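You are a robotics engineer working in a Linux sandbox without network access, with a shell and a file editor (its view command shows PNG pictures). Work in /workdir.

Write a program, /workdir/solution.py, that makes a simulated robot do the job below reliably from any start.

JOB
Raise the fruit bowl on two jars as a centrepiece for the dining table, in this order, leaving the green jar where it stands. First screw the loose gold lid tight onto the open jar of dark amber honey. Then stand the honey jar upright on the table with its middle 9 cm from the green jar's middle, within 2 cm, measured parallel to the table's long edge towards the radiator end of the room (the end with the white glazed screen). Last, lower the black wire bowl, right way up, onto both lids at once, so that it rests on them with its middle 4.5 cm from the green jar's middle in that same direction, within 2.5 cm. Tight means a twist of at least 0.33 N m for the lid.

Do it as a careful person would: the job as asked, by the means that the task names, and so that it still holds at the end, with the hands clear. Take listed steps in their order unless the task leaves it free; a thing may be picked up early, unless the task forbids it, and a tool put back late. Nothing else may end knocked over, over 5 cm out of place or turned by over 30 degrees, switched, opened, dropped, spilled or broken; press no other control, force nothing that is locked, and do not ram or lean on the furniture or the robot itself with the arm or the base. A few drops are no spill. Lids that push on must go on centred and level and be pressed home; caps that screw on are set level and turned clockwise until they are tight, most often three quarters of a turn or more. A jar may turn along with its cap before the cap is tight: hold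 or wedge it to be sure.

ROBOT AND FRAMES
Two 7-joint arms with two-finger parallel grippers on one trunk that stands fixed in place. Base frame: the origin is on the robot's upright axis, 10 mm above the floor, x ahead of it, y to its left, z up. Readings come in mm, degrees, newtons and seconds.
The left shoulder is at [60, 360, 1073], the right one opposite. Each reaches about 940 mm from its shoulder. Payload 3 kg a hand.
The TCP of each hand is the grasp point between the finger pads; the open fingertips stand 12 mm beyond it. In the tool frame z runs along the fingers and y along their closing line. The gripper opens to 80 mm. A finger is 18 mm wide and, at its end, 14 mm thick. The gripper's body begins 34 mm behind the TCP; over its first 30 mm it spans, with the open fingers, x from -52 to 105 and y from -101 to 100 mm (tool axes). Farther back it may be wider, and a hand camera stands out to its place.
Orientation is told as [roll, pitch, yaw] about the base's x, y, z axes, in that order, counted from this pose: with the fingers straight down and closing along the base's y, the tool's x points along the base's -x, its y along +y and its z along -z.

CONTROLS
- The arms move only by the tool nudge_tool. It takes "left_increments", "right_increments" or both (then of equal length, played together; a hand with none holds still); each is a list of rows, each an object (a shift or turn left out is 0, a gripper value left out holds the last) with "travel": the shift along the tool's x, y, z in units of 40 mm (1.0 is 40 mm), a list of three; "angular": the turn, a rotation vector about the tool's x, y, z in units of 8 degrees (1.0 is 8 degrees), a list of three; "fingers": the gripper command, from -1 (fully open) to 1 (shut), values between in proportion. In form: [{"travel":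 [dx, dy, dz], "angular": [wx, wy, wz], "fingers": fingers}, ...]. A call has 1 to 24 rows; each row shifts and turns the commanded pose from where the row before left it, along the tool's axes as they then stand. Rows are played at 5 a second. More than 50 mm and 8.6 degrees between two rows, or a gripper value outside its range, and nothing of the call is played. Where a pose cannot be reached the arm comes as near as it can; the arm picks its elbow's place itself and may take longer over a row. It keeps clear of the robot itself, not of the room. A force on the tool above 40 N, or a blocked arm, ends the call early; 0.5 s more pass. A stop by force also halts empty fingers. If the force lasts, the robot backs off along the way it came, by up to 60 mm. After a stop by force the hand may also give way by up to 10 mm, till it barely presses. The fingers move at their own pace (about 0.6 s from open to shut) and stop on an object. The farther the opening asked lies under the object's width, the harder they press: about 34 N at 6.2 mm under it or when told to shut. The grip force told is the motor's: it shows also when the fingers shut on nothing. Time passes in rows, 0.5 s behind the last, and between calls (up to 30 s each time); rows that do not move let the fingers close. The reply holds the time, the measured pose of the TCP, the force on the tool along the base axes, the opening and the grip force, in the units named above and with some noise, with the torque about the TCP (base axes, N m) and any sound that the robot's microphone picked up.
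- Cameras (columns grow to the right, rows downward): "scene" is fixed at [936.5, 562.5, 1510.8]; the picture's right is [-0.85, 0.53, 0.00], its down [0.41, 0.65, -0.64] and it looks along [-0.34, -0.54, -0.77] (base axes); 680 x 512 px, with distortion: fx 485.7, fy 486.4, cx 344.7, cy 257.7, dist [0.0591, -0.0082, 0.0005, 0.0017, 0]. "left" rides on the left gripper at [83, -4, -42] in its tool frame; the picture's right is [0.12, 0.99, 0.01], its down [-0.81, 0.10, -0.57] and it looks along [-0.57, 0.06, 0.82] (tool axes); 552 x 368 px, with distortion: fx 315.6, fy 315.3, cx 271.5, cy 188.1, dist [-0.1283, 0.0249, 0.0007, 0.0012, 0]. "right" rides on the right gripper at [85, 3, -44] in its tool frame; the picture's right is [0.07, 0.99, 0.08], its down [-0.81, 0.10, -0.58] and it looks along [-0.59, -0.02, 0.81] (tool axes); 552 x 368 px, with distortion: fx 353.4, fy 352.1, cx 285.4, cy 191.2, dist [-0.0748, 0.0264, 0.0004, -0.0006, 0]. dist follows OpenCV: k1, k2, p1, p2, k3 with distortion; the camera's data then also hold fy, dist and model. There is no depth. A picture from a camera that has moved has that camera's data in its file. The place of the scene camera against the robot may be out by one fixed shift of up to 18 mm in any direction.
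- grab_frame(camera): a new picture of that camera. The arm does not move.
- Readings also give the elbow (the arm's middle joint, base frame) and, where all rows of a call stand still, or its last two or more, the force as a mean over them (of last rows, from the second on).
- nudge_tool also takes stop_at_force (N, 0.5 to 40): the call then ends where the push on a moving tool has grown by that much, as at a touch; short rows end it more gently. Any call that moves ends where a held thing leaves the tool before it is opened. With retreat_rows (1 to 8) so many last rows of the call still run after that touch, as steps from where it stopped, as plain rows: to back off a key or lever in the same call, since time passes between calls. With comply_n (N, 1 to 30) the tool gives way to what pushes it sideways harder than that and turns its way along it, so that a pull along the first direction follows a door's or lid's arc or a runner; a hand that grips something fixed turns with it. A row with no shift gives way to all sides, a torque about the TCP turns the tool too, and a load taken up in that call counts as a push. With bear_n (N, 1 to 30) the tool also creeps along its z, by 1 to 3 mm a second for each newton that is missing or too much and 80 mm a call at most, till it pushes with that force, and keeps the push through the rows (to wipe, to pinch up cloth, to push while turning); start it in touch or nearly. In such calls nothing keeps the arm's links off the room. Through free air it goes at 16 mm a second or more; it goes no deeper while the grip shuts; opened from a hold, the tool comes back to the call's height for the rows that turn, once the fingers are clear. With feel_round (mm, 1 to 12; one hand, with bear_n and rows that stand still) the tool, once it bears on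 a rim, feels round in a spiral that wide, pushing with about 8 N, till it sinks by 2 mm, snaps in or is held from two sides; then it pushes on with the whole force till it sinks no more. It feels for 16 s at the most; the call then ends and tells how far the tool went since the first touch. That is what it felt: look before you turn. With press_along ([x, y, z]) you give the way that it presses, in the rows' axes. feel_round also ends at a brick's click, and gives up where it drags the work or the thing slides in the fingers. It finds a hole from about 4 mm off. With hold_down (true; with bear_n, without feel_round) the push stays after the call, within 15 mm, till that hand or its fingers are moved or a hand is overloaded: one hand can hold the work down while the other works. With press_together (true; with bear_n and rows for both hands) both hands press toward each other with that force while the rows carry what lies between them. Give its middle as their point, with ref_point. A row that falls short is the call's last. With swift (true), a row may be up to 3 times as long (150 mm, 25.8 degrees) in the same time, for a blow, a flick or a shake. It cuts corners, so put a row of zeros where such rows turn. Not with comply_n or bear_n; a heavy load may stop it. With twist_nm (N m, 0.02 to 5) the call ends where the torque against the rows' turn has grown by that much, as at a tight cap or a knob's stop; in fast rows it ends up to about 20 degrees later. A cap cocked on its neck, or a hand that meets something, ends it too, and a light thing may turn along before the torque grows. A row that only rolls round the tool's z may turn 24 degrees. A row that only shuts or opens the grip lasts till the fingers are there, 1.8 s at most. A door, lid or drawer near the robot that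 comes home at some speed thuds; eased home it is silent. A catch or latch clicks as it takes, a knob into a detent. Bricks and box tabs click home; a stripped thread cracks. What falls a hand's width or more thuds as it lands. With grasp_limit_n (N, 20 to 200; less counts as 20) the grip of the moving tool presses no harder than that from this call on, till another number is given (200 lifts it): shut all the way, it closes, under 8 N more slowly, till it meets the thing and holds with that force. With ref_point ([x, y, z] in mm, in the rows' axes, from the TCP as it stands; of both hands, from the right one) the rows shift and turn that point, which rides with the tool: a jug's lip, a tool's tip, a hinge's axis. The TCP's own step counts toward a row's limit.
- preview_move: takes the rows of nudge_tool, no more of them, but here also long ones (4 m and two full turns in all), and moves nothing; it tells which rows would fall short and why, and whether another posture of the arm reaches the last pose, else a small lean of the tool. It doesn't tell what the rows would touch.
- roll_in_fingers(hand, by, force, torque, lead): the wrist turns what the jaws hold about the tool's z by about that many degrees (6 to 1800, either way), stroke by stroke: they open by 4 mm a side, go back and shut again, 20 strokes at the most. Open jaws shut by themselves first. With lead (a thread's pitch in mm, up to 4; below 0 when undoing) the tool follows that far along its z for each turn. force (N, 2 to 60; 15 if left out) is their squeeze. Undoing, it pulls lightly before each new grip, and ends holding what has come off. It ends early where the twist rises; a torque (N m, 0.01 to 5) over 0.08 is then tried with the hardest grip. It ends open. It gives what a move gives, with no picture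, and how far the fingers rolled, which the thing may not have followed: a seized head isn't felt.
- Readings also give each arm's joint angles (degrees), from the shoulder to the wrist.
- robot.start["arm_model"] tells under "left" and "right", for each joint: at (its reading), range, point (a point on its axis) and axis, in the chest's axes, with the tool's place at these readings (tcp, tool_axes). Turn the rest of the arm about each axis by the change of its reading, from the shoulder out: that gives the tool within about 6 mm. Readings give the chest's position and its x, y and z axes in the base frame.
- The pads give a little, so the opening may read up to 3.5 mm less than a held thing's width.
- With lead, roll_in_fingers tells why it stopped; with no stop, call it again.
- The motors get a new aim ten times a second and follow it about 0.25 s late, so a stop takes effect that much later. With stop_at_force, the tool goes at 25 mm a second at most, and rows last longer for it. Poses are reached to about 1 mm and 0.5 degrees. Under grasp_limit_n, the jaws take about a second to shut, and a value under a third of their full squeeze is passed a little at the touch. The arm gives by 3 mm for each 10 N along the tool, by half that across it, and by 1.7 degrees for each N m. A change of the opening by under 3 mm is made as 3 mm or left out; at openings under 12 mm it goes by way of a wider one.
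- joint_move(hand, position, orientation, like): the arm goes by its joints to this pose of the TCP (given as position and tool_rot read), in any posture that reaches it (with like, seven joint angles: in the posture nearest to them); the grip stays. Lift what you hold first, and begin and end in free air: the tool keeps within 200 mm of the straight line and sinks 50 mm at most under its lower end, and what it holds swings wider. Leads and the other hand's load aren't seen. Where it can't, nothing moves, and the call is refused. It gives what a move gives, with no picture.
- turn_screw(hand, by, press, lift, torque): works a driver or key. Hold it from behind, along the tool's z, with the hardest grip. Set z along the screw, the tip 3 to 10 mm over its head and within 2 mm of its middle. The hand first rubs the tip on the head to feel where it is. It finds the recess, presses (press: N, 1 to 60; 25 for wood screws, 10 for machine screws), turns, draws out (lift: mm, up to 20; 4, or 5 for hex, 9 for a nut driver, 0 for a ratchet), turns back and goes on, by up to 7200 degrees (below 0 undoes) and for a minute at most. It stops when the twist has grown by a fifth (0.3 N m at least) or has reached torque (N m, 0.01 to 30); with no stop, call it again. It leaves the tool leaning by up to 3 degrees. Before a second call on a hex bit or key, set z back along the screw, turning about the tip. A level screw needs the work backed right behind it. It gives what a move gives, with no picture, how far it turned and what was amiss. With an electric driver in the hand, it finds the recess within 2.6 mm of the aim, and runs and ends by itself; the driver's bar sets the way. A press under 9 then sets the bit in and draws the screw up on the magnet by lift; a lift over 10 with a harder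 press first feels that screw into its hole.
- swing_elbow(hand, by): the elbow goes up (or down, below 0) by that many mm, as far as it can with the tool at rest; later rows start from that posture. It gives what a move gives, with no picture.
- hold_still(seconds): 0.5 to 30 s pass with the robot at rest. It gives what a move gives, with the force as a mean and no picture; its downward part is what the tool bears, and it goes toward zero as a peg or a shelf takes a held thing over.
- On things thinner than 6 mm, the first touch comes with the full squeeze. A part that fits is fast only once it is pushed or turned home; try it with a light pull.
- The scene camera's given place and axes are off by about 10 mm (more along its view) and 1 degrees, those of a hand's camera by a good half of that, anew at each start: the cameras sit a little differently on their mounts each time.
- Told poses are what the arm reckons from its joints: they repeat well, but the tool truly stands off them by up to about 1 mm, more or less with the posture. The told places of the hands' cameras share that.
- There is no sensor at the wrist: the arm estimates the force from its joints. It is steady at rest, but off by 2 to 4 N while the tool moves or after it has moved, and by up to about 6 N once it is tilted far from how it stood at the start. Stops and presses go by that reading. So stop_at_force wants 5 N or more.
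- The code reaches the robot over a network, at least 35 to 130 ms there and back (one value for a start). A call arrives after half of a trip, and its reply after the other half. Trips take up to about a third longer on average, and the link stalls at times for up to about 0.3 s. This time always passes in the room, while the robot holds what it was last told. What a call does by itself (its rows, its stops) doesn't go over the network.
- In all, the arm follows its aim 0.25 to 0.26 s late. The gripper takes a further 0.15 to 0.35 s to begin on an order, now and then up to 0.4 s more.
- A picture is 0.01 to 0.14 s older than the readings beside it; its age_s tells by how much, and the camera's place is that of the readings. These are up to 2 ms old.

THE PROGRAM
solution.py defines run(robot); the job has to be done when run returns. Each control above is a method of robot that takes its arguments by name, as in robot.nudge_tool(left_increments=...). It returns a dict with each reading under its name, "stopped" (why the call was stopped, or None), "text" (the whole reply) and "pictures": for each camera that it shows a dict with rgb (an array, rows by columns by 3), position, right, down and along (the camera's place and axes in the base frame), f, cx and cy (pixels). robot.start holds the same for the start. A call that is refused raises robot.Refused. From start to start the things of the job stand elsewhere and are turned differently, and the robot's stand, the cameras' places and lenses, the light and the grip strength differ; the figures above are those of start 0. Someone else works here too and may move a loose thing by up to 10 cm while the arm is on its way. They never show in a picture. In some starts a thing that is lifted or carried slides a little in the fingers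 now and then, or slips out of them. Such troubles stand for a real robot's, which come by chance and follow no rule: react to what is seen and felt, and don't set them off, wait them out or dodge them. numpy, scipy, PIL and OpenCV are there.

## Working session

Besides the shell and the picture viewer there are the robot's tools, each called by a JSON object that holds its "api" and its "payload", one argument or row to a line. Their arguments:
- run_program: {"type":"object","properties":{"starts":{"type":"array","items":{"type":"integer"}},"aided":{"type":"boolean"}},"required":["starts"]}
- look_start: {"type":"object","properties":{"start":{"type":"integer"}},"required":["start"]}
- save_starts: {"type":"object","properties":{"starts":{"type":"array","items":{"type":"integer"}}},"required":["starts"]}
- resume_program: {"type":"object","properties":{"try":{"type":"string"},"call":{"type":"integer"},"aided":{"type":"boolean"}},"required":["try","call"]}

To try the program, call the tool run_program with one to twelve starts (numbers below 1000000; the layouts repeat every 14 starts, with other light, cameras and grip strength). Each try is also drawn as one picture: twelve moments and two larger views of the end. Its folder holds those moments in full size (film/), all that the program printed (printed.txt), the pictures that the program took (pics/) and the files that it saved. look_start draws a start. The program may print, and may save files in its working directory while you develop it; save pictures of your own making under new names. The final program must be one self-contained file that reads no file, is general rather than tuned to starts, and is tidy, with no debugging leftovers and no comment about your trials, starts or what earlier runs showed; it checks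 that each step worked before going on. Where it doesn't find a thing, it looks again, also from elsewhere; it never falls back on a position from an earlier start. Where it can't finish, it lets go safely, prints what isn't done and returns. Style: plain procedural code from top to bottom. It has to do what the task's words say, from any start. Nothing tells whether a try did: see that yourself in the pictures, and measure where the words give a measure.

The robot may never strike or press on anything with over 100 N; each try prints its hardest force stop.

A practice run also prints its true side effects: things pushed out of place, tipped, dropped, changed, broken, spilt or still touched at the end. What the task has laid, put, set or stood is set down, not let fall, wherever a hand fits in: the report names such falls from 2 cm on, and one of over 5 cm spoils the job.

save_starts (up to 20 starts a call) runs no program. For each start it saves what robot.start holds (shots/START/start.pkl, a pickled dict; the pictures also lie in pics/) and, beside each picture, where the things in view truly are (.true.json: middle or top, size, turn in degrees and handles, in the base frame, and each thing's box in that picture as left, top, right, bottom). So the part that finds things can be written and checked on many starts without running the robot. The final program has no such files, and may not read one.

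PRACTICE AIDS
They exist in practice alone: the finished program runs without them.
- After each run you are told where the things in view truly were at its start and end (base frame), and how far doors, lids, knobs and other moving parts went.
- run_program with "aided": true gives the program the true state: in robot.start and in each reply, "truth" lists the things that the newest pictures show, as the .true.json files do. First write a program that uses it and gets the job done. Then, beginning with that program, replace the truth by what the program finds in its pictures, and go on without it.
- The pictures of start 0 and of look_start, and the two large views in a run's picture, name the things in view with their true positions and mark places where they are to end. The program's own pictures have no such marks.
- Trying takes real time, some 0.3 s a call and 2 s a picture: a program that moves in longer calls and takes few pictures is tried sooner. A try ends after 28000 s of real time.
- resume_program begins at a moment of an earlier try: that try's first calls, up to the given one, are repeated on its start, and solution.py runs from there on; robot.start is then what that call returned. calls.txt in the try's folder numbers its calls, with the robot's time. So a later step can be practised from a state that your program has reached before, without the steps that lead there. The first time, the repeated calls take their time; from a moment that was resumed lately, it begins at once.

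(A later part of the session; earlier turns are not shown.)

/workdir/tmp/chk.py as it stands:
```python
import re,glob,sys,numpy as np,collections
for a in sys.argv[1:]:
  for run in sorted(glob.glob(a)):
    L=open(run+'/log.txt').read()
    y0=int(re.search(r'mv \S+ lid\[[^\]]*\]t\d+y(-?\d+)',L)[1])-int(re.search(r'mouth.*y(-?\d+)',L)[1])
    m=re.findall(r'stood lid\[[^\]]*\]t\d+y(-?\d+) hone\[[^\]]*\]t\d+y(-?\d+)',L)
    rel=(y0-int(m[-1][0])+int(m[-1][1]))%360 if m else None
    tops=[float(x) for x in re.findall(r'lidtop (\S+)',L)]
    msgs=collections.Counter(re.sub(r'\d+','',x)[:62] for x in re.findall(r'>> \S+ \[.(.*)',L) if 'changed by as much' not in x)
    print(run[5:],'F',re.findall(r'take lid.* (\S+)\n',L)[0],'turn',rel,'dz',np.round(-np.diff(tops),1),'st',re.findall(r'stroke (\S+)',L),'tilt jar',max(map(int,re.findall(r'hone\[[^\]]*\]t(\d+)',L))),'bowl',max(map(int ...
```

{"api": "run_program", "payload": {
  "starts": [63,51,47,44,13,18,73,74,75,76,77,78],
  "aided": true
}}

```text
start 63: the program ran to its end; ended at 552 s after 344 calls; force stops 0; side effects: none; picture: runs/035_start63/film.png
truly, at the start (base frame, mm): honey jar middle [559.0, 29.0, 791.0], turned 86.0 degrees; dining table top [655.0, 109.0, 743.0], turned -173.0 degrees; wire fruit bowl middle [636.0, 419.0, 780.0], turned 95.0 degrees; lid middle [697.0, -158.0, 750.0], turned -173.0 degrees; jar of pesto middle [665.0, -7.0, 793.0], turned -173.0 degrees; ramekin middle [767.0, -383.0, 766.0], turned -175.0 degrees; spotted candle middle [951.0, 421.0, 888.0], turned -173.0 degrees
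truly, at the end (base frame, mm): honey jar middle [676.0, -96.0, 791.0], turned 35.0 degrees; wire fruit bowl middle [669.0, -56.0, 880.0], turned 105.0 degrees; ramekin middle [767.0, -383.0, 766.0], turned -175.0 degrees
The lid is tight: it took a twist of about 0.9 N m.
The honey jar stands 1 mm from its place.
The bowl rests on both lids, 5 mm from its place.
The centrepiece stands.

start 51: the program ran to its end; ended at 524 s after 350 calls; force stops 0; side effects: none; picture: runs/035_start51/film.png
truly, at the start (base frame, mm): honey jar middle [683.0, -62.0, 788.0], turned -84.0 degrees; dining table top [720.0, 88.0, 740.0], turned -176.0 degrees; wire fruit bowl middle [783.0, 466.0, 776.0], turned -165.0 degrees; lid middle [748.0, -180.0, 747.0], turned -176.0 degrees; jar of pesto middle [756.0, 131.0, 790.0], turned -176.0 degrees; ramekin middle [732.0, -441.0, 762.0], turned -173.0 degrees
truly, at the end (base frame, mm): wire fruit bowl middle [760.0, 84.0, 876.0], turned -165.0 degrees; ramekin middle [732.0, -441.0, 762.0], turned -173.0 degrees
The lid is tight: it took a twist of about 0.9 N m.
The honey jar stands 1 mm from its place.
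The bowl rests on both lids, 3 mm from its place.
The centrepiece stands.

start 47: the program ran to its end; ended at 510 s after 340 calls; force stops 0; side effects: none; picture: runs/035_start47/film.png
truly, at the start (base frame, mm): honey jar middle [669.0, -111.0, 780.0], turned -104.0 degrees; dining table top [696.0, 28.0, 732.0], turned -176.0 degrees; wire fruit bowl middle [777.0, 388.0, 770.0], turned -86.0 degrees; lid middle [723.0, -241.0, 739.0], turned -176.0 degrees; jar of pesto middle [758.0, -86.0, 782.0], turned -176.0 degrees; spotted candle middle [1008.0, 324.0, 877.0], turned -176.0 degrees
truly, at the end (base frame, mm): honey jar middle [763.0, -177.0, 780.0], turned -150.0 degrees; dining table top [696.0, 28.0, 732.0], turned -176.0 degrees; wire fruit bowl middle [760.0, -135.0, 869.0], turned -76.0 degrees; ramekin middle [793.0, -535.0, 755.0], turned -142.0 degrees
The lid is tight: it took a twist of about 0.8 N m.
The honey jar stands 1 mm from its place.
The bowl rests on both lids, 3 mm from its place.
The centrepiece stands.

start 44: the program ran to its end; ended at 483 s after 320 calls; force stops 0; side effects: none; picture: runs/035_start44/film.png
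truly, at the start (base frame, mm): honey jar middle [657.0, -69.0, 783.0], turned -71.0 degrees; dining table top [702.0, 76.0, 735.0], turned -173.0 degrees; wire fruit bowl middle [753.0, 217.0, 772.0], turned -85.0 degrees; lid middle [743.0, -192.0, 742.0], turned -173.0 degrees; jar of pesto middle [819.0, -148.0, 785.0], turned -173.0 degrees
truly, at the end (base frame, mm): honey jar middle [830.0, -237.0, 783.0], turned -120.0 degrees; dining table top [702.0, 76.0, 735.0], turned -173.0 degrees; wire fruit bowl middle [824.0, -193.0, 872.0], turned -76.0 degrees
The lid is tight: it took a twist of about 0.8 N m.
The honey jar stands 1 mm from its place.
The bowl rests on both lids, 2 mm from its place.
The centrepiece stands.

start 13: the program ran to its end; ended at 696 s after 476 calls; force stops 0; side effects: none; picture: runs/035_start13/film.png
truly, at the start (base frame, mm): honey jar middle [654.0, -65.0, 782.0], turned -96.0 degrees; dining table top [693.0, 36.0, 734.0], turned -179.0 degrees; wire fruit bowl middle [747.0, 422.0, 771.0], turned 140.0 degrees; lid middle [710.0, -234.0, 741.0], turned -179.0 degrees; jar of pesto middle [750.0, 110.0, 784.0], turned -179.0 degrees; ramekin middle [686.0, -454.0, 757.0], turned 146.0 degrees
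truly, at the end (base frame, mm): wire fruit bowl middle [750.0, 66.0, 871.0], turned 135.0 degrees; ramekin middle [686.0, -454.0, 757.0], turned 146.0 degrees
seat_lid: stopped in row 5 (right hand): the held thing left the tool; the commanded pose is now the measured one
seat_lid: stopped in row 5 (right hand): the held thing left the tool; the commanded pose is now the measured one
The lid is tight: it took a twist of about 0.6 N m.
The honey jar stands 0 mm from its place.
The bowl rests on both lids, 0 mm from its place.
The centrepiece stands.

start 18: the program ran to its end; ended at 559 s after 342 calls; force stops 0; side effects: none; picture: runs/035_start18/film.png
truly, at the start (base frame, mm): honey jar middle [570.0, 21.0, 786.0], turned -108.0 degrees; dining table top [676.0, 60.0, 738.0], turned 180.0 degrees; wire fruit bowl middle [710.0, 298.0, 774.0], turned -83.0 degrees; lid middle [686.0, -210.0, 745.0], turned 180.0 degrees; jar of pesto middle [724.0, 27.0, 788.0], turned 180.0 degrees; ramekin middle [676.0, -440.0, 760.0], turned 130.0 degrees
truly, at the end (base frame, mm): honey jar middle [570.0, 21.0, 786.0], turned -108.0 degrees; dining table top [676.0, 60.0, 738.0], turned 180.0 degrees; wire fruit bowl middle [710.0, 298.0, 774.0], turned -83.0 degrees; lid middle [689.0, -144.0, 745.0], turned 125.0 degrees; jar of pesto middle [724.0, 27.0, 788.0], turned 180.0 degrees; ramekin middle [676.0, -440.0, 760.0], turned 130.0 degrees; spotted candle middle [1041.0, -280.0, 883.0], turned 180.0 degrees; amber candlestick middle [1041.0, -280.0, 768.0], turned 180.0 degrees; daisy vase middle [1099.0, -175.0, 853.0], turned 180.0 degrees; table runner middle [1001.0, 60.0, 738.0], its own corners [[1166.0, 811.0,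 709.0], [841.0, 807.0, 705.0], [833.0, -680.0, 712.0], [1158.0, -685.0, 716.0]], 100% lying open
seat_lid: stopped in row 4 (right hand): the held thing left the tool; the commanded pose is now the measured one
seat_lid: the lid does not sink onto the jar's neck
seat_lid: the lid does not sink onto the jar's neck
seat_lid: the lid does not sink onto the jar's neck
seat_lid: the lid does not sink onto the jar's neck
seat_lid: the lid does not sink onto the jar's neck
Not done: screwing the lid tight; standing the honey jar by the green jar; resting the bowl on both lids.

start 73: the program ran to its end; ended at 490 s after 325 calls; force stops 0; side effects: none; picture: runs/035_start73/film.png
truly, at the start (base frame, mm): honey jar middle [534.0, -283.0, 776.0], turned 5.0 degrees; dining table top [653.0, -53.0, 728.0], turned 178.0 degrees; wire fruit bowl middle [770.0, 172.0, 765.0], turned 2.0 degrees; lid middle [653.0, -324.0, 735.0], turned 178.0 degrees; ramekin middle [633.0, -624.0, 750.0], turned 161.0 degrees; jar of pesto middle [687.0, -133.0, 778.0], turned 178.0 degrees
truly, at the end (base frame, mm): honey jar middle [684.0, -223.0, 776.0], turned -38.0 degrees; dining table top [653.0, -53.0, 728.0], turned 178.0 degrees; wire fruit bowl middle [684.0, -182.0, 864.0], turned 2.0 degrees; ramekin middle [633.0, -624.0, 750.0], turned 161.0 degrees; lid middle [684.0, -223.0, 820.0], turned -136.0 degrees
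The lid is tight: it took a twist of about 1.0 N m.
The honey jar stands 0 mm from its place.
The bowl rests on both lids, 1 mm from its place.
The centrepiece stands.

start 74: the program ran to its end; ended at 529 s after 358 calls; force stops 0; side effects: none; picture: runs/035_start74/film.png
truly, at the start (base frame, mm): honey jar middle [570.0, 21.0, 786.0], turned -108.0 degrees; dining table top [676.0, 60.0, 738.0], turned 180.0 degrees; wire fruit bowl middle [710.0, 298.0, 774.0], turned -83.0 degrees; lid middle [686.0, -210.0, 745.0], turned 180.0 degrees; jar of pesto middle [724.0, 27.0, 788.0], turned 180.0 degrees; ramekin middle [676.0, -440.0, 760.0], turned 130.0 degrees
truly, at the end (base frame, mm): honey jar middle [724.0, -63.0, 786.0], turned -161.0 degrees; dining table top [676.0, 60.0, 738.0], turned 180.0 degrees; wire fruit bowl middle [723.0, -18.0, 874.0], turned -75.0 degrees; ramekin middle [676.0, -440.0, 760.0], turned 130.0 degrees
seat_lid: stopped in row 5 (right hand): the held thing left the tool; the commanded pose is now the measured one
The lid is tight: it took a twist of about 0.9 N m.
The honey jar stands 1 mm from its place.
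The bowl rests on both lids, 3 mm from its place.
The centrepiece stands.

start 75: the program ran to its end; ended at 570 s after 369 calls; force stops 0; side effects: none; picture: runs/035_start75/film.png
truly, at the start (base frame, mm): honey jar middle [669.0, -111.0, 780.0], turned -104.0 degrees; dining table top [696.0, 28.0, 732.0], turned -176.0 degrees; wire fruit bowl middle [777.0, 388.0, 770.0], turned -86.0 degrees; lid middle [723.0, -241.0, 739.0], turned -176.0 degrees; jar of pesto middle [758.0, -86.0, 782.0], turned -176.0 degrees; ramekin middle [793.0, -535.0, 755.0], turned -142.0 degrees
truly, at the end (base frame, mm): honey jar middle [761.0, -176.0, 780.0], turned -159.0 degrees; wire fruit bowl middle [754.0, -134.0, 869.0], turned -75.0 degrees; ramekin middle [793.0, -535.0, 755.0], turned -142.0 degrees
The lid is tight: it took a twist of about 1.1 N m.
The honey jar stands 2 mm from its place.
The bowl rests on both lids, 4 mm from its place.
The centrepiece stands.

start 76: the program ran to its end; ended at 564 s after 355 calls; force stops 0; side effects: none; picture: runs/035_start76/film.png
truly, at the start (base frame, mm): honey jar middle [594.0, -171.0, 776.0], turned 81.0 degrees; dining table top [678.0, 87.0, 728.0], turned -178.0 degrees; wire fruit bowl middle [677.0, 404.0, 765.0], turned -174.0 degrees; lid middle [700.0, -182.0, 735.0], turned -178.0 degrees; ramekin middle [701.0, -389.0, 751.0], turned 137.0 degrees; jar of pesto middle [686.0, 39.0, 778.0], turned -178.0 degrees
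truly, at the end (base frame, mm): honey jar middle [690.0, -51.0, 776.0], turned 31.0 degrees; dining table top [678.0, 87.0, 728.0], turned -178.0 degrees; wire fruit bowl middle [687.0, -8.0, 865.0], turned -166.0 degrees; ramekin middle [701.0, -389.0, 751.0], turned 137.0 degrees
The lid is tight: it took a twist of about 0.9 N m.
stand_honey_jar: stopped in row 4 (right hand): the held thing left the tool; the commanded pose is now the measured one
The honey jar stands 1 mm from its place.
The bowl rests on both lids, 3 mm from its place.
The centrepiece stands.

start 77: the program ran to its end; ended at 522 s after 348 calls; force stops 0; side effects: none; picture: runs/035_start77/film.png
truly, at the start (base frame, mm): honey jar middle [559.0, 29.0, 791.0], turned 86.0 degrees; dining table top [655.0, 109.0, 743.0], turned -173.0 degrees; wire fruit bowl middle [636.0, 419.0, 780.0], turned 95.0 degrees; jar of pesto middle [665.0, -7.0, 793.0], turned -173.0 degrees; lid middle [697.0, -158.0, 750.0], turned -173.0 degrees; ramekin middle [767.0, -384.0, 766.0], turned -175.0 degrees
truly, at the end (base frame, mm): honey jar middle [675.0, -96.0, 791.0], turned 38.0 degrees; dining table top [655.0, 109.0, 743.0], turned -173.0 degrees; wire fruit bowl middle [670.0, -55.0, 880.0], turned 104.0 degrees; ramekin middle [767.0, -384.0, 766.0], turned -175.0 degrees
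The lid is tight: it took a twist of about 1.2 N m.
The honey jar stands 1 mm from its place.
The bowl rests on both lids, 3 mm from its place.
The centrepiece stands.

start 78: the program ran to its end; ended at 496 s after 334 calls; force stops 0; side effects: none; picture: runs/035_start78/film.png
truly, at the start (base frame, mm): honey jar middle [669.0, -84.0, 775.0], turned -2.0 degrees; dining table top [686.0, 19.0, 727.0], turned 177.0 degrees; wire fruit bowl middle [714.0, 281.0, 764.0], turned 177.0 degrees; lid middle [682.0, -251.0, 734.0], turned 177.0 degrees; jar of pesto middle [794.0, -94.0, 777.0], turned 177.0 degrees
truly, at the end (base frame, mm): honey jar middle [792.0, -184.0, 775.0], turned -47.0 degrees; dining table top [686.0, 19.0, 727.0], turned 177.0 degrees; wire fruit bowl middle [789.0, -142.0, 864.0], turned 175.0 degrees; ramekin middle [689.0, -557.0, 750.0], turned 125.0 degrees
The lid is tight: it took a twist of about 0.9 N m.
The honey jar stands 2 mm from its place.
The bowl rests on both lids, 2 mm from its place.
The centrepiece stands.
```

```bash
cd /workdir && cat dev/hooks.py | cut -c1-260 | head -50; cut -c1-230 runs/035_start18/log.txt | head -120
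```

```text
# ==== development hooks ====
import pickle as _pk, time as _tm
np.set_printoptions(precision=1, suppress=True, linewidth=200)
_D={'T':{},'views':[],'log':[]}
_TN={'lid':'lid','open jar':'honey jar','honey jar':'honey jar','green jar':'jar of pesto','ramekin':'ramekin','bowl':'wire fruit bowl'}
def _log(*a):
    _D['log'].append(' '.join(str(x) for x in (f"[{_D.get('n',0)} {_D.get('t',0):.0f}s]",)+a))
_print=print
def print(*a):
    _print(*a); _log('PRINT',*a)
def _tr(*names):
    return ' '.join(f"{n[:4]}{np.array(_D['T'][n]['centre']).astype(int)}t{_D['T'][n]['tilt']}y{_D['T'][n]['yaw']:.0f}" for n in names if n in _D['T'])
class _R:
    def __init__(s,r): s.r=r; s.start=_pk.loads(__import__('base64').b64decode(_START)) if '_START' in globals() else r.start; s.Refused=r.Refused
    def __getattr__(s,k):
        def f(**kw):
            r=getattr(s.r,k)(**kw); _D['n']=_D.get('n',0)+1; _D['t']=r.get('time',_D.get('t',0))
            for t in r.get('truth') or []:
                _D['T'][t['name']]=t
                if t['name'] in _TN.values():
                    o=_D.setdefault('O',{}).setdefault(t['name'],t)
                    if np.linalg.norm(np.subtract(o['centre'],t['centre']))>2.5 or abs(o['tilt']-t['tilt'])>2: _log('  mv',k,_tr(t['name'])); _D['O'][t['name']]=t
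            ex=[l for l in r['text'].split('\n') if not l.startswith(('time:','left_','right_','chest','right joints allow','left joints allow','taken','stops so far'))]
            if ex: _log('  >>',k,ex)
            return r
        return f
def _wrap(name,after):
    g=globals(); f=g[name]
    def w(*a,**k):
        r=f(*a,**k); after(r,*a,**k); return r
    w.__name__=name; g[name]=w
def _a_look(v,job,hand):
    v['id']=len(_D['views']); _D['views'].append((hand,v,dict(_D['T']),_D['n'],pose(job,hand),opening(job,hand))); _D['job']=job
def _a_spot(r,job,hand,view,name,near,span):
    t=_D['T'].get(_TN[name])
    if span<300 or r[1]>LEAST_SCORE[name]: _log('spot',hand,'v%d'%view['id'],name,r[0],'%.2f'%r[1],'err',(r[0]-t['centre'][:2]) if t else '')
_wrap('look',_a_look); _wrap('spot',_a_spot)
_wrap('centre_of_mouth',lambda r,v,t:_log('mouth',r,_tr('honey jar')))
_wrap('solve_mount',lambda r,*a:_log('mount',r[0],'level %.1f'%r[1],_D['T'].get('dining table',{}).get('top')))
_wrap('find_table_edge',lambda r,*a:_log('edge',r[0],'%.1f'%bearing(r[1]),_D['T'].get('dining table',{}).get('yaw')))
_wrap('press',lambda r,job,h,f:_log('press',pose(job,h)[0],'F',push_force(job,h)))
_wrap('take',lambda r,job,n,s:_log('take',n,r,s,opening(job,'right'),job['reading']['right_grasp_force']))
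_wrap('lower_onto_neck',lambda r,job,*a:_log('neck',r,pose(job,'right')[0]))
_wrap('feel_top',lambda r,job,n:_log(('lidtop' if n!='lid' else 'loose')+' %.1f'%(r+job['table']),_tr('lid','honey jar')))
_wrap('twist_between_hands',lambda r,job:_D.setdefault('tw',[]).append(round(float(r),2)))
_wrap('twist_stroke',lambda r,job,s:_log('stroke %.2f'%r,np.array(s),_D.pop('tw'),_tr('lid','honey jar')))
_wrap('fit_bowl',lambda r,v,*a:_D.setdefault('fb',[]).append(round(float(r[1]),2)))
_wrap('measure_bowl',lambda r,v,g,s:_log('bowl','v%d'%v['id'],r if r is None else (r[:5],'%.3f'%r[5]),'expz',[round(float(x[2]),1) for x in g],len(_D.get('fb',[])),max(_D.pop('fb',[0])),_tr('wire fruit bowl')))
[0 0s] STEP survey
[10 10s] edge [532.   0.] 0.4 180.0
[10 10s] spot left v0 bowl [701.  298.1] 0.55 err [-9.   0.1]
[10 10s] spot right v1 bowl [722.2 307.6] 0.32 err [12.2  9.6]
[28 31s] mount [-1.2  1.4  1.1  0.4 -0.2  0.3] level 742.9 [676.0, 60.0, 738.0]
[48 60s] mount [-0.1 -4.1  8.7 -0.4  0.3  0.5] level 742.8 [676.0, 60.0, 738.0]
[50 68s] edge [530.   0.] -0.0 180.0
[50 68s] spot right v1 lid [ 685.  -207.4] 0.64 err [-1.   2.6]
[50 68s] spot right v2 lid [ 684.8 -210.9] 0.54 err [-1.2 -0.9]
[50 68s] spot right v1 open jar [571.8  21.6] 0.66 err [1.8 0.6]
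[50 68s] spot left v0 green jar [718.   32.3] 0.60 err [-6.   5.3]
[50 68s] spot right v1 green jar [722.8  26.6] 0.76 err [-1.2 -0.4]
[50 68s] spot right v2 ramekin [ 678.2 -439.1] 0.84 err [2.2 0.9]
[50 68s] spot left v0 bowl [699.5 310.8] 0.54 err [-10.5  12.8]
[50 68s] spot right v1 bowl [720.5 301.8] 0.28 err [10.5  3.8]
[50 68s] STEP feel_table
[57 82s] press [ 740.2 -180.   750.2] F 8.3
[60 86s] STEP seat_lid
[64 93s] spot right v15 lid [539.2 -10.9] 0.00 err [-146.8  199.1]
[67 99s] spot right v16 lid [ 685.8 -207.2] 0.59 err [-0.2  2.8]
[67 99s] spot right v16 open jar [571.5  21.5] 0.59 err [1.5 0.5]
[67 99s] spot right v16 green jar [722.5  25.5] 0.75 err [-1.5 -1.5]
[70 105s] spot right v17 open jar [567.8  22.3] 0.67 err [-2.2  1.3]
[70 105s] mouth [569.9  21.6] hone[570  21 786]t0y-108
[73 109s] spot right v18 lid [ 685.8 -209.7] 0.77 err [-0.2  0.3]
[77 112s] spot right v19 lid [ 687.  -210.5] 0.54 err [ 1.  -0.5]
[82 119s] take lid [ 685.8 -209.7  751.4] (150, 0, 0) 58.3 23.5
[83 121s]   mv nudge_tool lid[ 685 -210  864]t0y180
[84 122s]   mv nudge_tool lid[ 684 -149  746]t178y125
[84 122s]   >> nudge_tool ['heard: thud', 'stopped in row 4 (right hand): the held thing left the tool; the commanded pose is now the measured one']
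[84 122s] PRINT seat_lid: stopped in row 4 (right hand): the held thing left the tool; the commanded pose is now the measured one
[95 134s] spot right v20 lid [537.4 -10.9] 0.00 err [-145.6  138.1]
[98 140s] spot right v21 lid [ 677.5 -148.7] 0.57 err [-5.5  0.3]
[98 140s] spot right v21 open jar [571.5  22. ] 0.62 err [1.5 1. ]
[98 140s] spot right v21 green jar [722.8  26. ] 0.75 err [-1.2 -1. ]
[101 147s] spot right v22 open jar [567.8  20.8] 0.66 err [-2.2 -0.2]
[101 147s] mouth [570.   21.6] hone[570  21 786]t0y-108
[104 150s] spot right v23 lid [ 681.5 -147.5] 0.70 err [-1.5  1.5]
[108 154s] spot right v24 lid [ 683.8 -149. ] 0.45 err [0.8 0. ]
[113 160s] take lid [ 681.5 -147.5  751.4] (150, 0, 0) 57.8 23.7
[114 162s]   mv nudge_tool lid[ 684 -148  864]t180y124
[115 164s]   mv nudge_tool lid[612 -38 863]t180y124
[116 165s]   mv nudge_tool lid[611 -38 851]t180y124
[117 166s]   mv nudge_tool lid[569  13 850]t180y124
[118 167s]   mv nudge_tool lid[569  14 841]t180y125
[119 169s] press [567.   15.8 847.2] F 8.31
[120 170s]   mv nudge_tool lid[567  12 842]t179y124
[121 171s]   mv nudge_tool lid[569  14 848]t180y124
[122 172s]   mv nudge_tool lid[573  20 844]t180y124
[123 173s]   mv nudge_tool lid[574  22 841]t180y124
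[124 174s] press [570.9  22.7 847.2] F 8.07
[125 191s]   mv nudge_tool lid[572  15 841]t180y124
[125 191s]   >> nudge_tool ['the right tool went since the first touch: [-1.0, -6.0, -0.2]']
[125 191s] PRINT seat_lid: the lid does not sink onto the jar's neck
[127 193s]   mv nudge_tool lid[571  15 860]t180y124
[128 194s]   mv nudge_tool lid[572  16 864]t180y124
[129 196s]   mv nudge_tool lid[ 683 -149  865]t180y124
[130 197s]   mv nudge_tool lid[ 684 -150  841]t179y124
[131 203s]   mv nudge_tool lid[ 685 -149  780]t179y124
[132 206s]   mv nudge_tool lid[ 685 -150  745]t180y124
[145 221s] spot right v25 lid [537.5 -10.9] 0.00 err [-148.5  138.1]
[148 227s] spot right v26 lid [ 679.2 -148.1] 0.59 err [-6.8  0.9]
[148 227s] spot right v26 open jar [571.5  21.7] 0.61 err [1.5 0.7]
[148 227s] spot right v26 green jar [722.8  25.7] 0.75 err [-1.2 -1.3]
[151 234s] spot right v27 open jar [572.   21.4] 0.67 err [2.  0.4]
[151 234s] mouth [569.6  21.7] hone[570  21 786]t0y-108
[154 237s] spot right v28 lid [ 683.8 -147.6] 0.70 err [-2.2  1.4]
[158 241s] spot right v29 lid [ 686.5 -148.8] 0.44 err [0.5 0.2]
[162 246s] take lid [ 683.8 -147.6  751.4] (150, 0, 0) 57.8 24.2
[163 248s]   mv nudge_tool lid[ 685 -149  863]t180y124
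[164 250s]   mv nudge_tool lid[611 -37 864]t180y124
[165 250s]   mv nudge_tool lid[610 -37 850]t180y124
[166 252s]   mv nudge_tool lid[568  14 849]t180y124
[167 253s]   mv nudge_tool lid[569  15 841]t180y124
[168 254s] press [567.2  15.8 847.6] F 7.96
[169 255s]   mv nudge_tool lid[567  13 843]t180y124
[170 256s]   mv nudge_tool lid[571  21 844]t180y124
[173 259s]   mv nudge_tool lid[572  21 841]t180y124
[174 261s] press [571.   22.3 847.8] F 8.21
[175 277s]   mv nudge_tool lid[571  15 841]t180y124
[175 277s]   >> nudge_tool ['the right tool went since the first touch: [-1.5, -6.0, -0.2]']
[175 277s] PRINT seat_lid: the lid does not sink onto the jar's neck
[177 279s]   mv nudge_tool lid[570  14 859]t180y124
[178 280s]   mv nudge_tool lid[571  16 864]t180y124
[179 283s]   mv nudge_tool lid[ 685 -148  864]t180y124
[180 284s]   mv nudge_tool lid[ 687 -148  841]t180y124
[181 289s]   mv nudge_tool lid[ 686 -148  781]t180y124
[182 293s]   mv nudge_tool lid[ 686 -148  745]t180y124
[195 307s] spot right v30 lid [537.1 -10.8] 0.00 err [-148.9  137.2]
[198 313s] spot right v31 lid [ 680.  -146.7] 0.56 err [-6.   1.3]
[198 313s] spot right v31 open jar [571.5  22.1] 0.59 err [1.5 1.1]
[198 313s] spot right v31 green jar [723.   25.8] 0.77 err [-1.  -1.2]
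[201 320s] spot right v32 open jar [568.   20.3] 0.65 err [-2.  -0.7]
[201 320s] mouth [570.1  21.4] hone[570  21 786]t0y-108
[204 323s] spot right v33 lid [ 684.5 -145.9] 0.70 err [-1.5  2.1]
[208 327s] spot right v34 lid [ 686.5 -147.4] 0.44 err [0.5 0.6]
[212 333s] take lid [ 684.5 -145.9  751.4] (150, 0, 0) 57.8 24.2
[213 334s]   mv nudge_tool lid[ 686 -148  864]t180y124
[214 336s]   mv nudge_tool lid[613 -37 864]t180y124
[215 337s]   mv nudge_tool lid[612 -37 851]t179y124
[216 338s]   mv nudge_tool lid[569  13 850]t180y124
[217 339s]   mv nudge_tool lid[569  13 841]t180y124
[218 341s] press [566.5  14.7 847.1] F 7.76
[220 343s]   mv nudge_tool lid[573  20 843]t180y124
[224 347s] press [571.1  22.6 847. ] F 7.66
[225 364s]   mv nudge_tool lid[567  23 841]t180y124
[225 364s]   >> nudge_tool ['the right tool went since the first touch: [-6.0, 1.3, -0.2]']
[225 364s] PRINT seat_lid: the lid does not sink onto the jar's neck
[227 366s]   mv nudge_tool lid[567  22 860]t179y124
[228 366s]   mv nudge_tool lid[567  23 865]t180y124
[229 369s]   mv nudge_tool lid[ 687 -146  864]t180y124
[230 370s]   mv nudge_tool lid[ 687 -147  841]t180y124
[231 376s]   mv nudge_tool lid[ 687 -147  781]t180y124
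[232 379s]   mv nudge_tool lid[ 687 -147  745]t180y124
[245 394s] spot right v35 lid [537.6 -11.1] 0.00 err [-150.4  135.9]
[248 400s] spot right v36 lid [ 681.  -145.8] 0.58 err [-7.   1.2]
[248 400s] spot right v36 open jar [571.2  22. ] 0.59 err [1.2 1. ]
[248 400s] spot right v36 green jar [722.8  26. ] 0.76 err [-1.2 -1. ]
[251 407s] spot right v37 open jar [567.5  21.7] 0.67 err [-2.5  0.7]
[251 407s] mouth [569.8  21.3] hone[570  21 786]t0y-108
```

View /workdir/runs/035_start18/film.png

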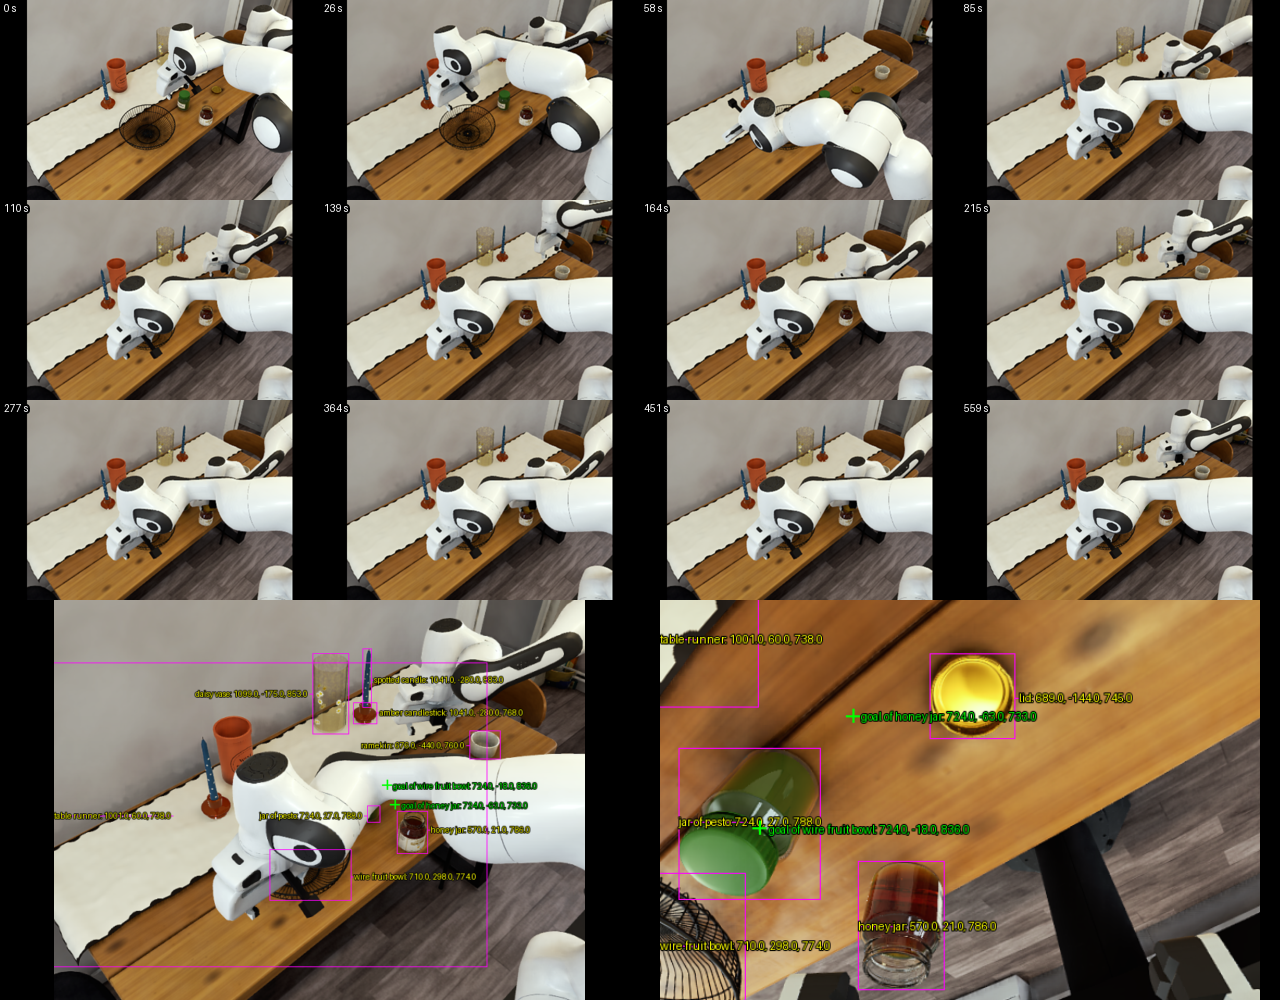

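```bash
cd /workdir && for s in 13 74; do echo == $s; awk '/STEP seat_lid/,/STEP tighten/' runs/035_start$s/log.txt | grep -v spot | cut -c1-200 | head -60; done; python3 tmp/chk.py 'runs/035_start[1-7][03-79]' 2>&1 | cut -c1-250; cat dev/inj_lid.py; grep -l "left the tool" runs/*/printed.txt | xargs grep -c "seat_lid: stopped"
```

```text
== 13
[61 94s] STEP seat_lid
[71 115s] mouth [653.7 -65.5] hone[654 -65 782]t0y-96
[83 129s] take lid [ 709.8 -234.   747.7] (150, 0, 0) 58.4 20.7
[84 131s]   mv nudge_tool lid[ 706 -239  741]t0y169
[84 131s]   >> nudge_tool ['stopped in row 5 (right hand): the held thing left the tool; the commanded pose is now the measured one']
[84 131s] PRINT seat_lid: stopped in row 5 (right hand): the held thing left the tool; the commanded pose is now the measured one
[101 156s] mouth [653.7 -65.8] hone[654 -65 782]t0y-96
[112 169s] take lid [ 706.2 -239.3  747.7] (150, 0, 0) 58.6 21.1
[113 171s]   >> nudge_tool ['stopped in row 5 (right hand): the held thing left the tool; the commanded pose is now the measured one']
[113 171s] PRINT seat_lid: stopped in row 5 (right hand): the held thing left the tool; the commanded pose is now the measured one
[130 198s] mouth [653.5 -65.4] hone[654 -65 782]t0y-96
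[142 212s] take lid [ 705.2 -241.3  747.7] (150, 0, 0) 58.9 21.3
[143 214s]   mv nudge_tool lid[ 705 -242  860]t0y-173
[144 216s]   mv nudge_tool lid[ 672 -133  860]t0y-172
[145 216s]   mv nudge_tool lid[ 672 -131  847]t1y-173
[146 218s]   mv nudge_tool lid[650 -72 846]t1y-173
[147 219s]   mv nudge_tool lid[649 -72 837]t0y-173
[148 221s] press [650.4 -71.9 843.4] F 6.97
[150 223s]   mv nudge_tool lid[653 -65 841]t0y-173
[153 226s]   mv nudge_tool lid[653 -65 830]t0y-174
[154 228s] press [652.8 -65.  836.1] F 7.42
[154 228s] neck None [652.8 -65.  836.1]
[159 235s] STEP run_lid_down
[171 250s] press [654.3 -63.9 848.6] F 8.2
[174 254s] lidtop 836.6 lid[654 -64 829]t0y146 hone[654 -64 782]t0y-113
[183 265s] take honey jar [653.8 -64.2 835.8] (np.float64(216.47621159958646), 0, 0) 58.6 20.7
[184 271s]   mv nudge_tool lid[655 -63 828]t0y2
[185 274s]   mv nudge_tool hone[657 -66 782]t0y-144
[185 274s]   mv nudge_tool lid[657 -66 827]t0y-110
[202 300s] press [656.9 -65.5 846.1] F 7.93
[205 303s] lidtop 834.1 lid[657 -66 827]t0y-110 hone[657 -66 782]t0y-144
[205 303s] STEP tighten_lid
== 74
[60 88s] STEP seat_lid
[70 108s] mouth [570.   21.5] hone[570  21 786]t0y-108
[83 123s] take lid [ 686.2 -209.9  751.4] (150, 0, 0) 58.0 43.5
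[84 124s]   mv nudge_tool lid[ 653 -235  745]t0y176
[84 124s]   >> nudge_tool ['stopped in row 5 (right hand): the held thing left the tool; the commanded pose is now the measured one']
[84 124s] PRINT seat_lid: stopped in row 5 (right hand): the held thing left the tool; the commanded pose is now the measured one
[101 150s] mouth [569.9  21.3] hone[570  21 786]t0y-108
[112 163s] take lid [ 653.  -235.4  751.4] (150, 0, 0) 57.7 43.8
[113 164s]   mv nudge_tool lid[ 652 -235  865]t0y176
[114 166s]   mv nudge_tool lid[592 -46 863]t0y176
[115 167s]   mv nudge_tool lid[591 -44 851]t1y176
[116 169s]   mv nudge_tool lid[566  14 851]t0y176
[117 170s]   mv nudge_tool lid[567  15 841]t0y176
[118 171s] press [567.1  15.  846.8] F 8.01
[119 172s]   mv nudge_tool lid[565  13 843]t0y176
[120 173s]   mv nudge_tool lid[569  22 844]t0y176
[123 176s]   mv nudge_tool lid[569  22 834]t0y176
[124 178s] press [569.5  22.  839.7] F 7.78
[124 178s] neck None [569.5  22.  839.7]
[125 180s]   mv nudge_tool hone[570  24 786]t0y-118
[129 185s] STEP run_lid_down
[139 198s] press [569.7  23.3 852.3] F 8.45
[142 202s] lidtop 840.3 lid[570  24 833]t0y136 hone[570  24 786]t0y-118
[150 212s] take honey jar [569.8  23.8 839.5] (np.float64(226.97316553251682), 0, 0) 58.7 44.1
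[151 217s]   mv nudge_tool hone[571  27 786]t0y-134
[151 217s]   mv nudge_tool lid[571  27 832]t0y-8
[152 220s]   mv nudge_tool hone[571  24 786]t0y-157
[152 220s]   mv nudge_tool lid[571  24 831]t0y-120
[168 242s] press [570.8  23.2 849.6] F 7.39
[171 246s] lidtop 837.6 lid[571  24 831]t0y-120 hone[571  24 786]t0y-157
[171 246s] STEP tighten_lid
035_start13 F 20.7 turn 252 dz [2.5] st ['0.71', '0.63'] tilt jar 1 bowl 2 other 0 {'stopped in row  (right hand): the held thing left the tool; th': 2}
035_start44 F 43.8 turn 270 dz [2.4] st ['0.84'] tilt jar 1 bowl 2 other 0 {}
035_start47 F 22.1 turn 271 dz [2.1] st ['0.79'] tilt jar 1 bowl 2 other 0 {}
035_start63 F 23.4 turn 272 dz [2.3] st ['0.91'] tilt jar 1 bowl 1 other 0 {}
035_start73 F 26.1 turn 271 dz [2.4] st ['1.01'] tilt jar 1 bowl 1 other 0 {}
035_start74 F 43.5 turn 270 dz [2.7] st ['0.91'] tilt jar 1 bowl 2 other 0 {'stopped in row  (right hand): the held thing left the tool; th': 1}
035_start75 F 30.3 turn 270 dz [2.4] st ['1.12'] tilt jar 1 bowl 4 other 0 {}
035_start76 F 38.1 turn 270 dz [2.6] st ['0.88'] tilt jar 1 bowl 4 other 0 {'stopped in row  (right hand): the held thing left the tool; th': 1}
035_start77 F 32.1 turn 270 dz [2.6] st ['1.22'] tilt jar 1 bowl 1 other 0 {}

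# ==== test: drop the lid on purpose ====
_rng=np.random.default_rng(int(_tm.time()*1000)%100000)
_I={'left':8,'rows':None}
def _arm(r,job):
    if _I['left']>0: _I['left']-=1; _I['rows']=int(_rng.integers(8,21))
_wrap('pick_up_lid',_arm)
_pt=play_together
def play_together(job,rows,**o):
    if _I['rows'] is not None and 'right' in rows and 'travel' in rows['right'][0]:
        R=rows['right']; k=_I['rows']
        if k<len(R):
            _I['rows']=None
            R=[dict(x) for x in R[:k+3]]+[{}]*max(0,k+3-len(R))
            R[k]['fingers']=1-62/40
            _pt(job,{'right':R}); p=pose(job,'right')[0]; _pt(job,{'right':[{'fingers':1.0}]}); settle(job,1.5)
            _log('INJECT',k,len(rows['right']),p,_tr('lid','honey jar'),opening(job,'right'))
            job['reading']['stopped']='the held thing left the tool'
            return job['reading']['stopped']
        _I['rows']-=len(R)
    return _pt(job,rows,**o)
_att2=attempt
def attempt(job,step):
    if step.__name__=='tighten_lid': return False
    return _att2(job,step) or (step.__name__=='seat_lid' and _I['left']<3 and _att2(job,step))
print=lambda *a:_log('PRINT',*a)
runs/003_start0/printed.txt:0
runs/021_start13/printed.txt:0
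runs/022_start18/printed.txt:0
runs/026_start47/printed.txt:0
runs/027_start51/printed.txt:0
runs/033_start63/printed.txt:0
runs/034_start63/printed.txt:0
runs/035_start13/printed.txt:2
runs/035_start18/printed.txt:1
runs/035_start74/printed.txt:1
runs/035_start76/printed.txt:0
```

```bash
cd /workdir && diff dev_v2/p4_steps.py dev/p4_steps.py; diff dev_v2/p1_head.py dev/p1_head.py; diff dev_v2/p2b_arms.py dev/p2b_arms.py; grep -H "left the tool" runs/*/printed.txt | cut -c1-120; grep -h "take lid" runs/033_*/log.txt | head -5; grep -E "stroke" runs/035_start13/log.txt | cut -c1-250; sed -n 80,86p runs/035_start13/calls.txt | cut -c1-300;  sed -n 80,86p runs/035_start18/calls.txt | cut -c1-300
```

```text
125c125
<     return above(job, place, job["height"][name] + (tips + 1.2 - HEIGHT["lid"] if name == "lid" else -3))
---
>     return above(job, place, job["height"][name] - HEIGHT["lid"] + tips + 1.2)
55c55
< LOW_CARRY = 12.0  # of the jar or lid over the table
---
> LOW_CARRY = 17.0  # over the table: a jar that slips lands gently, yet clear of the closing fingers
runs/003_start0/printed.txt: t 8.5 p [697.9, -232.1, 855.1] rot [-0.2, 0.2, 0.0] F [1.0, -1.7, 0.3] T [0.34, 0.02, -0.05
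runs/021_start13/printed.txt:stand_honey_jar: stopped in row 5 (right hand): the held thing left the tool; the commanded
runs/022_start18/printed.txt:rest_bowl: stopped in row 7 (left hand): the held thing left the tool; the commanded pose i
runs/022_start18/printed.txt:rest_bowl: stopped in row 13 (left hand): the held thing left the tool; the commanded pose 
runs/022_start18/printed.txt:rest_bowl: stopped in row 8 (left hand): the held thing left the tool; the commanded pose i
runs/026_start47/printed.txt:stand_honey_jar: stopped in row 4 (right hand): the held thing left the tool; the commanded
runs/027_start51/printed.txt:tighten_lid: stopped in row 3 (right hand): the held thing left the tool; the commanded pos
runs/033_start63/printed.txt:stand_honey_jar: stopped in row 6 (right hand): the held thing left the tool; the commanded
runs/034_start63/printed.txt:stand_honey_jar: stopped in row 1 (right hand): the held thing left the tool; the commanded
runs/035_start13/printed.txt:seat_lid: stopped in row 5 (right hand): the held thing left the tool; the commanded pose i
runs/035_start13/printed.txt:seat_lid: stopped in row 5 (right hand): the held thing left the tool; the commanded pose i
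runs/035_start18/printed.txt:seat_lid: stopped in row 4 (right hand): the held thing left the tool; the commanded pose i
runs/035_start74/printed.txt:seat_lid: stopped in row 5 (right hand): the held thing left the tool; the commanded pose i
runs/035_start76/printed.txt:stand_honey_jar: stopped in row 4 (right hand): the held thing left the tool; the commanded
[81 126s] take lid [ 728.5 -174.8  739.7] (120, 0, 0) 58.9 24.9
[83 126s] take lid [ 723.2 -241.4  746.2] (135, 0, 0) 57.8 37.6
[82 129s] take lid [ 698.  -158.6  757.7] (150, 0, 0) 58.8 23.1
[84 126s] take lid [ 681.8 -251.   740.9] (150, 0, 0) 57.8 35.4
[81 125s] take lid [ 748.5 -180.3  753.5] (150, 0, 0) 58.3 43.9
[298 426s] stroke 0.71 [176.5 -35.    0. ] [0.12, 0.27, 0.34, 0.35, 0.45, 0.4, 0.45, 0.45, 0.44, 0.51, 0.53, 0.64, 0.67, 0.64, 0.68, 0.67, 0.66, 0.82, 0.66, 0.61, 0.34] lid[654 -67 827]t0y-142 hone[654 -67 782]t0y-156
[365 497s] stroke 0.63 [176.5 -35.    0. ] [0.15, 0.24, 0.4, 0.31, 0.3, 0.42, 0.18, 0.53, 0.51, 0.51, 0.61, 0.78, 0.66, 0.56, 0.53, 0.47, 0.41, 0.47, 0.51, 0.41, 0.47] lid[655 -66 827]t0y-148 hone[655 -66 782]t0y-160
80 124.2 s nudge_tool
81 126.0 s nudge_tool
82 127.8 s nudge_tool
83 128.9 s hold_still
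84 130.6 s nudge_tool
85 131.7 s hold_still
86 133.3 s nudge_tool
80 116.3 s nudge_tool
81 118.1 s nudge_tool
82 119.2 s hold_still
83 120.9 s nudge_tool
84 122.0 s nudge_tool
85 123.1 s hold_still
86 124.6 s nudge_tool
```

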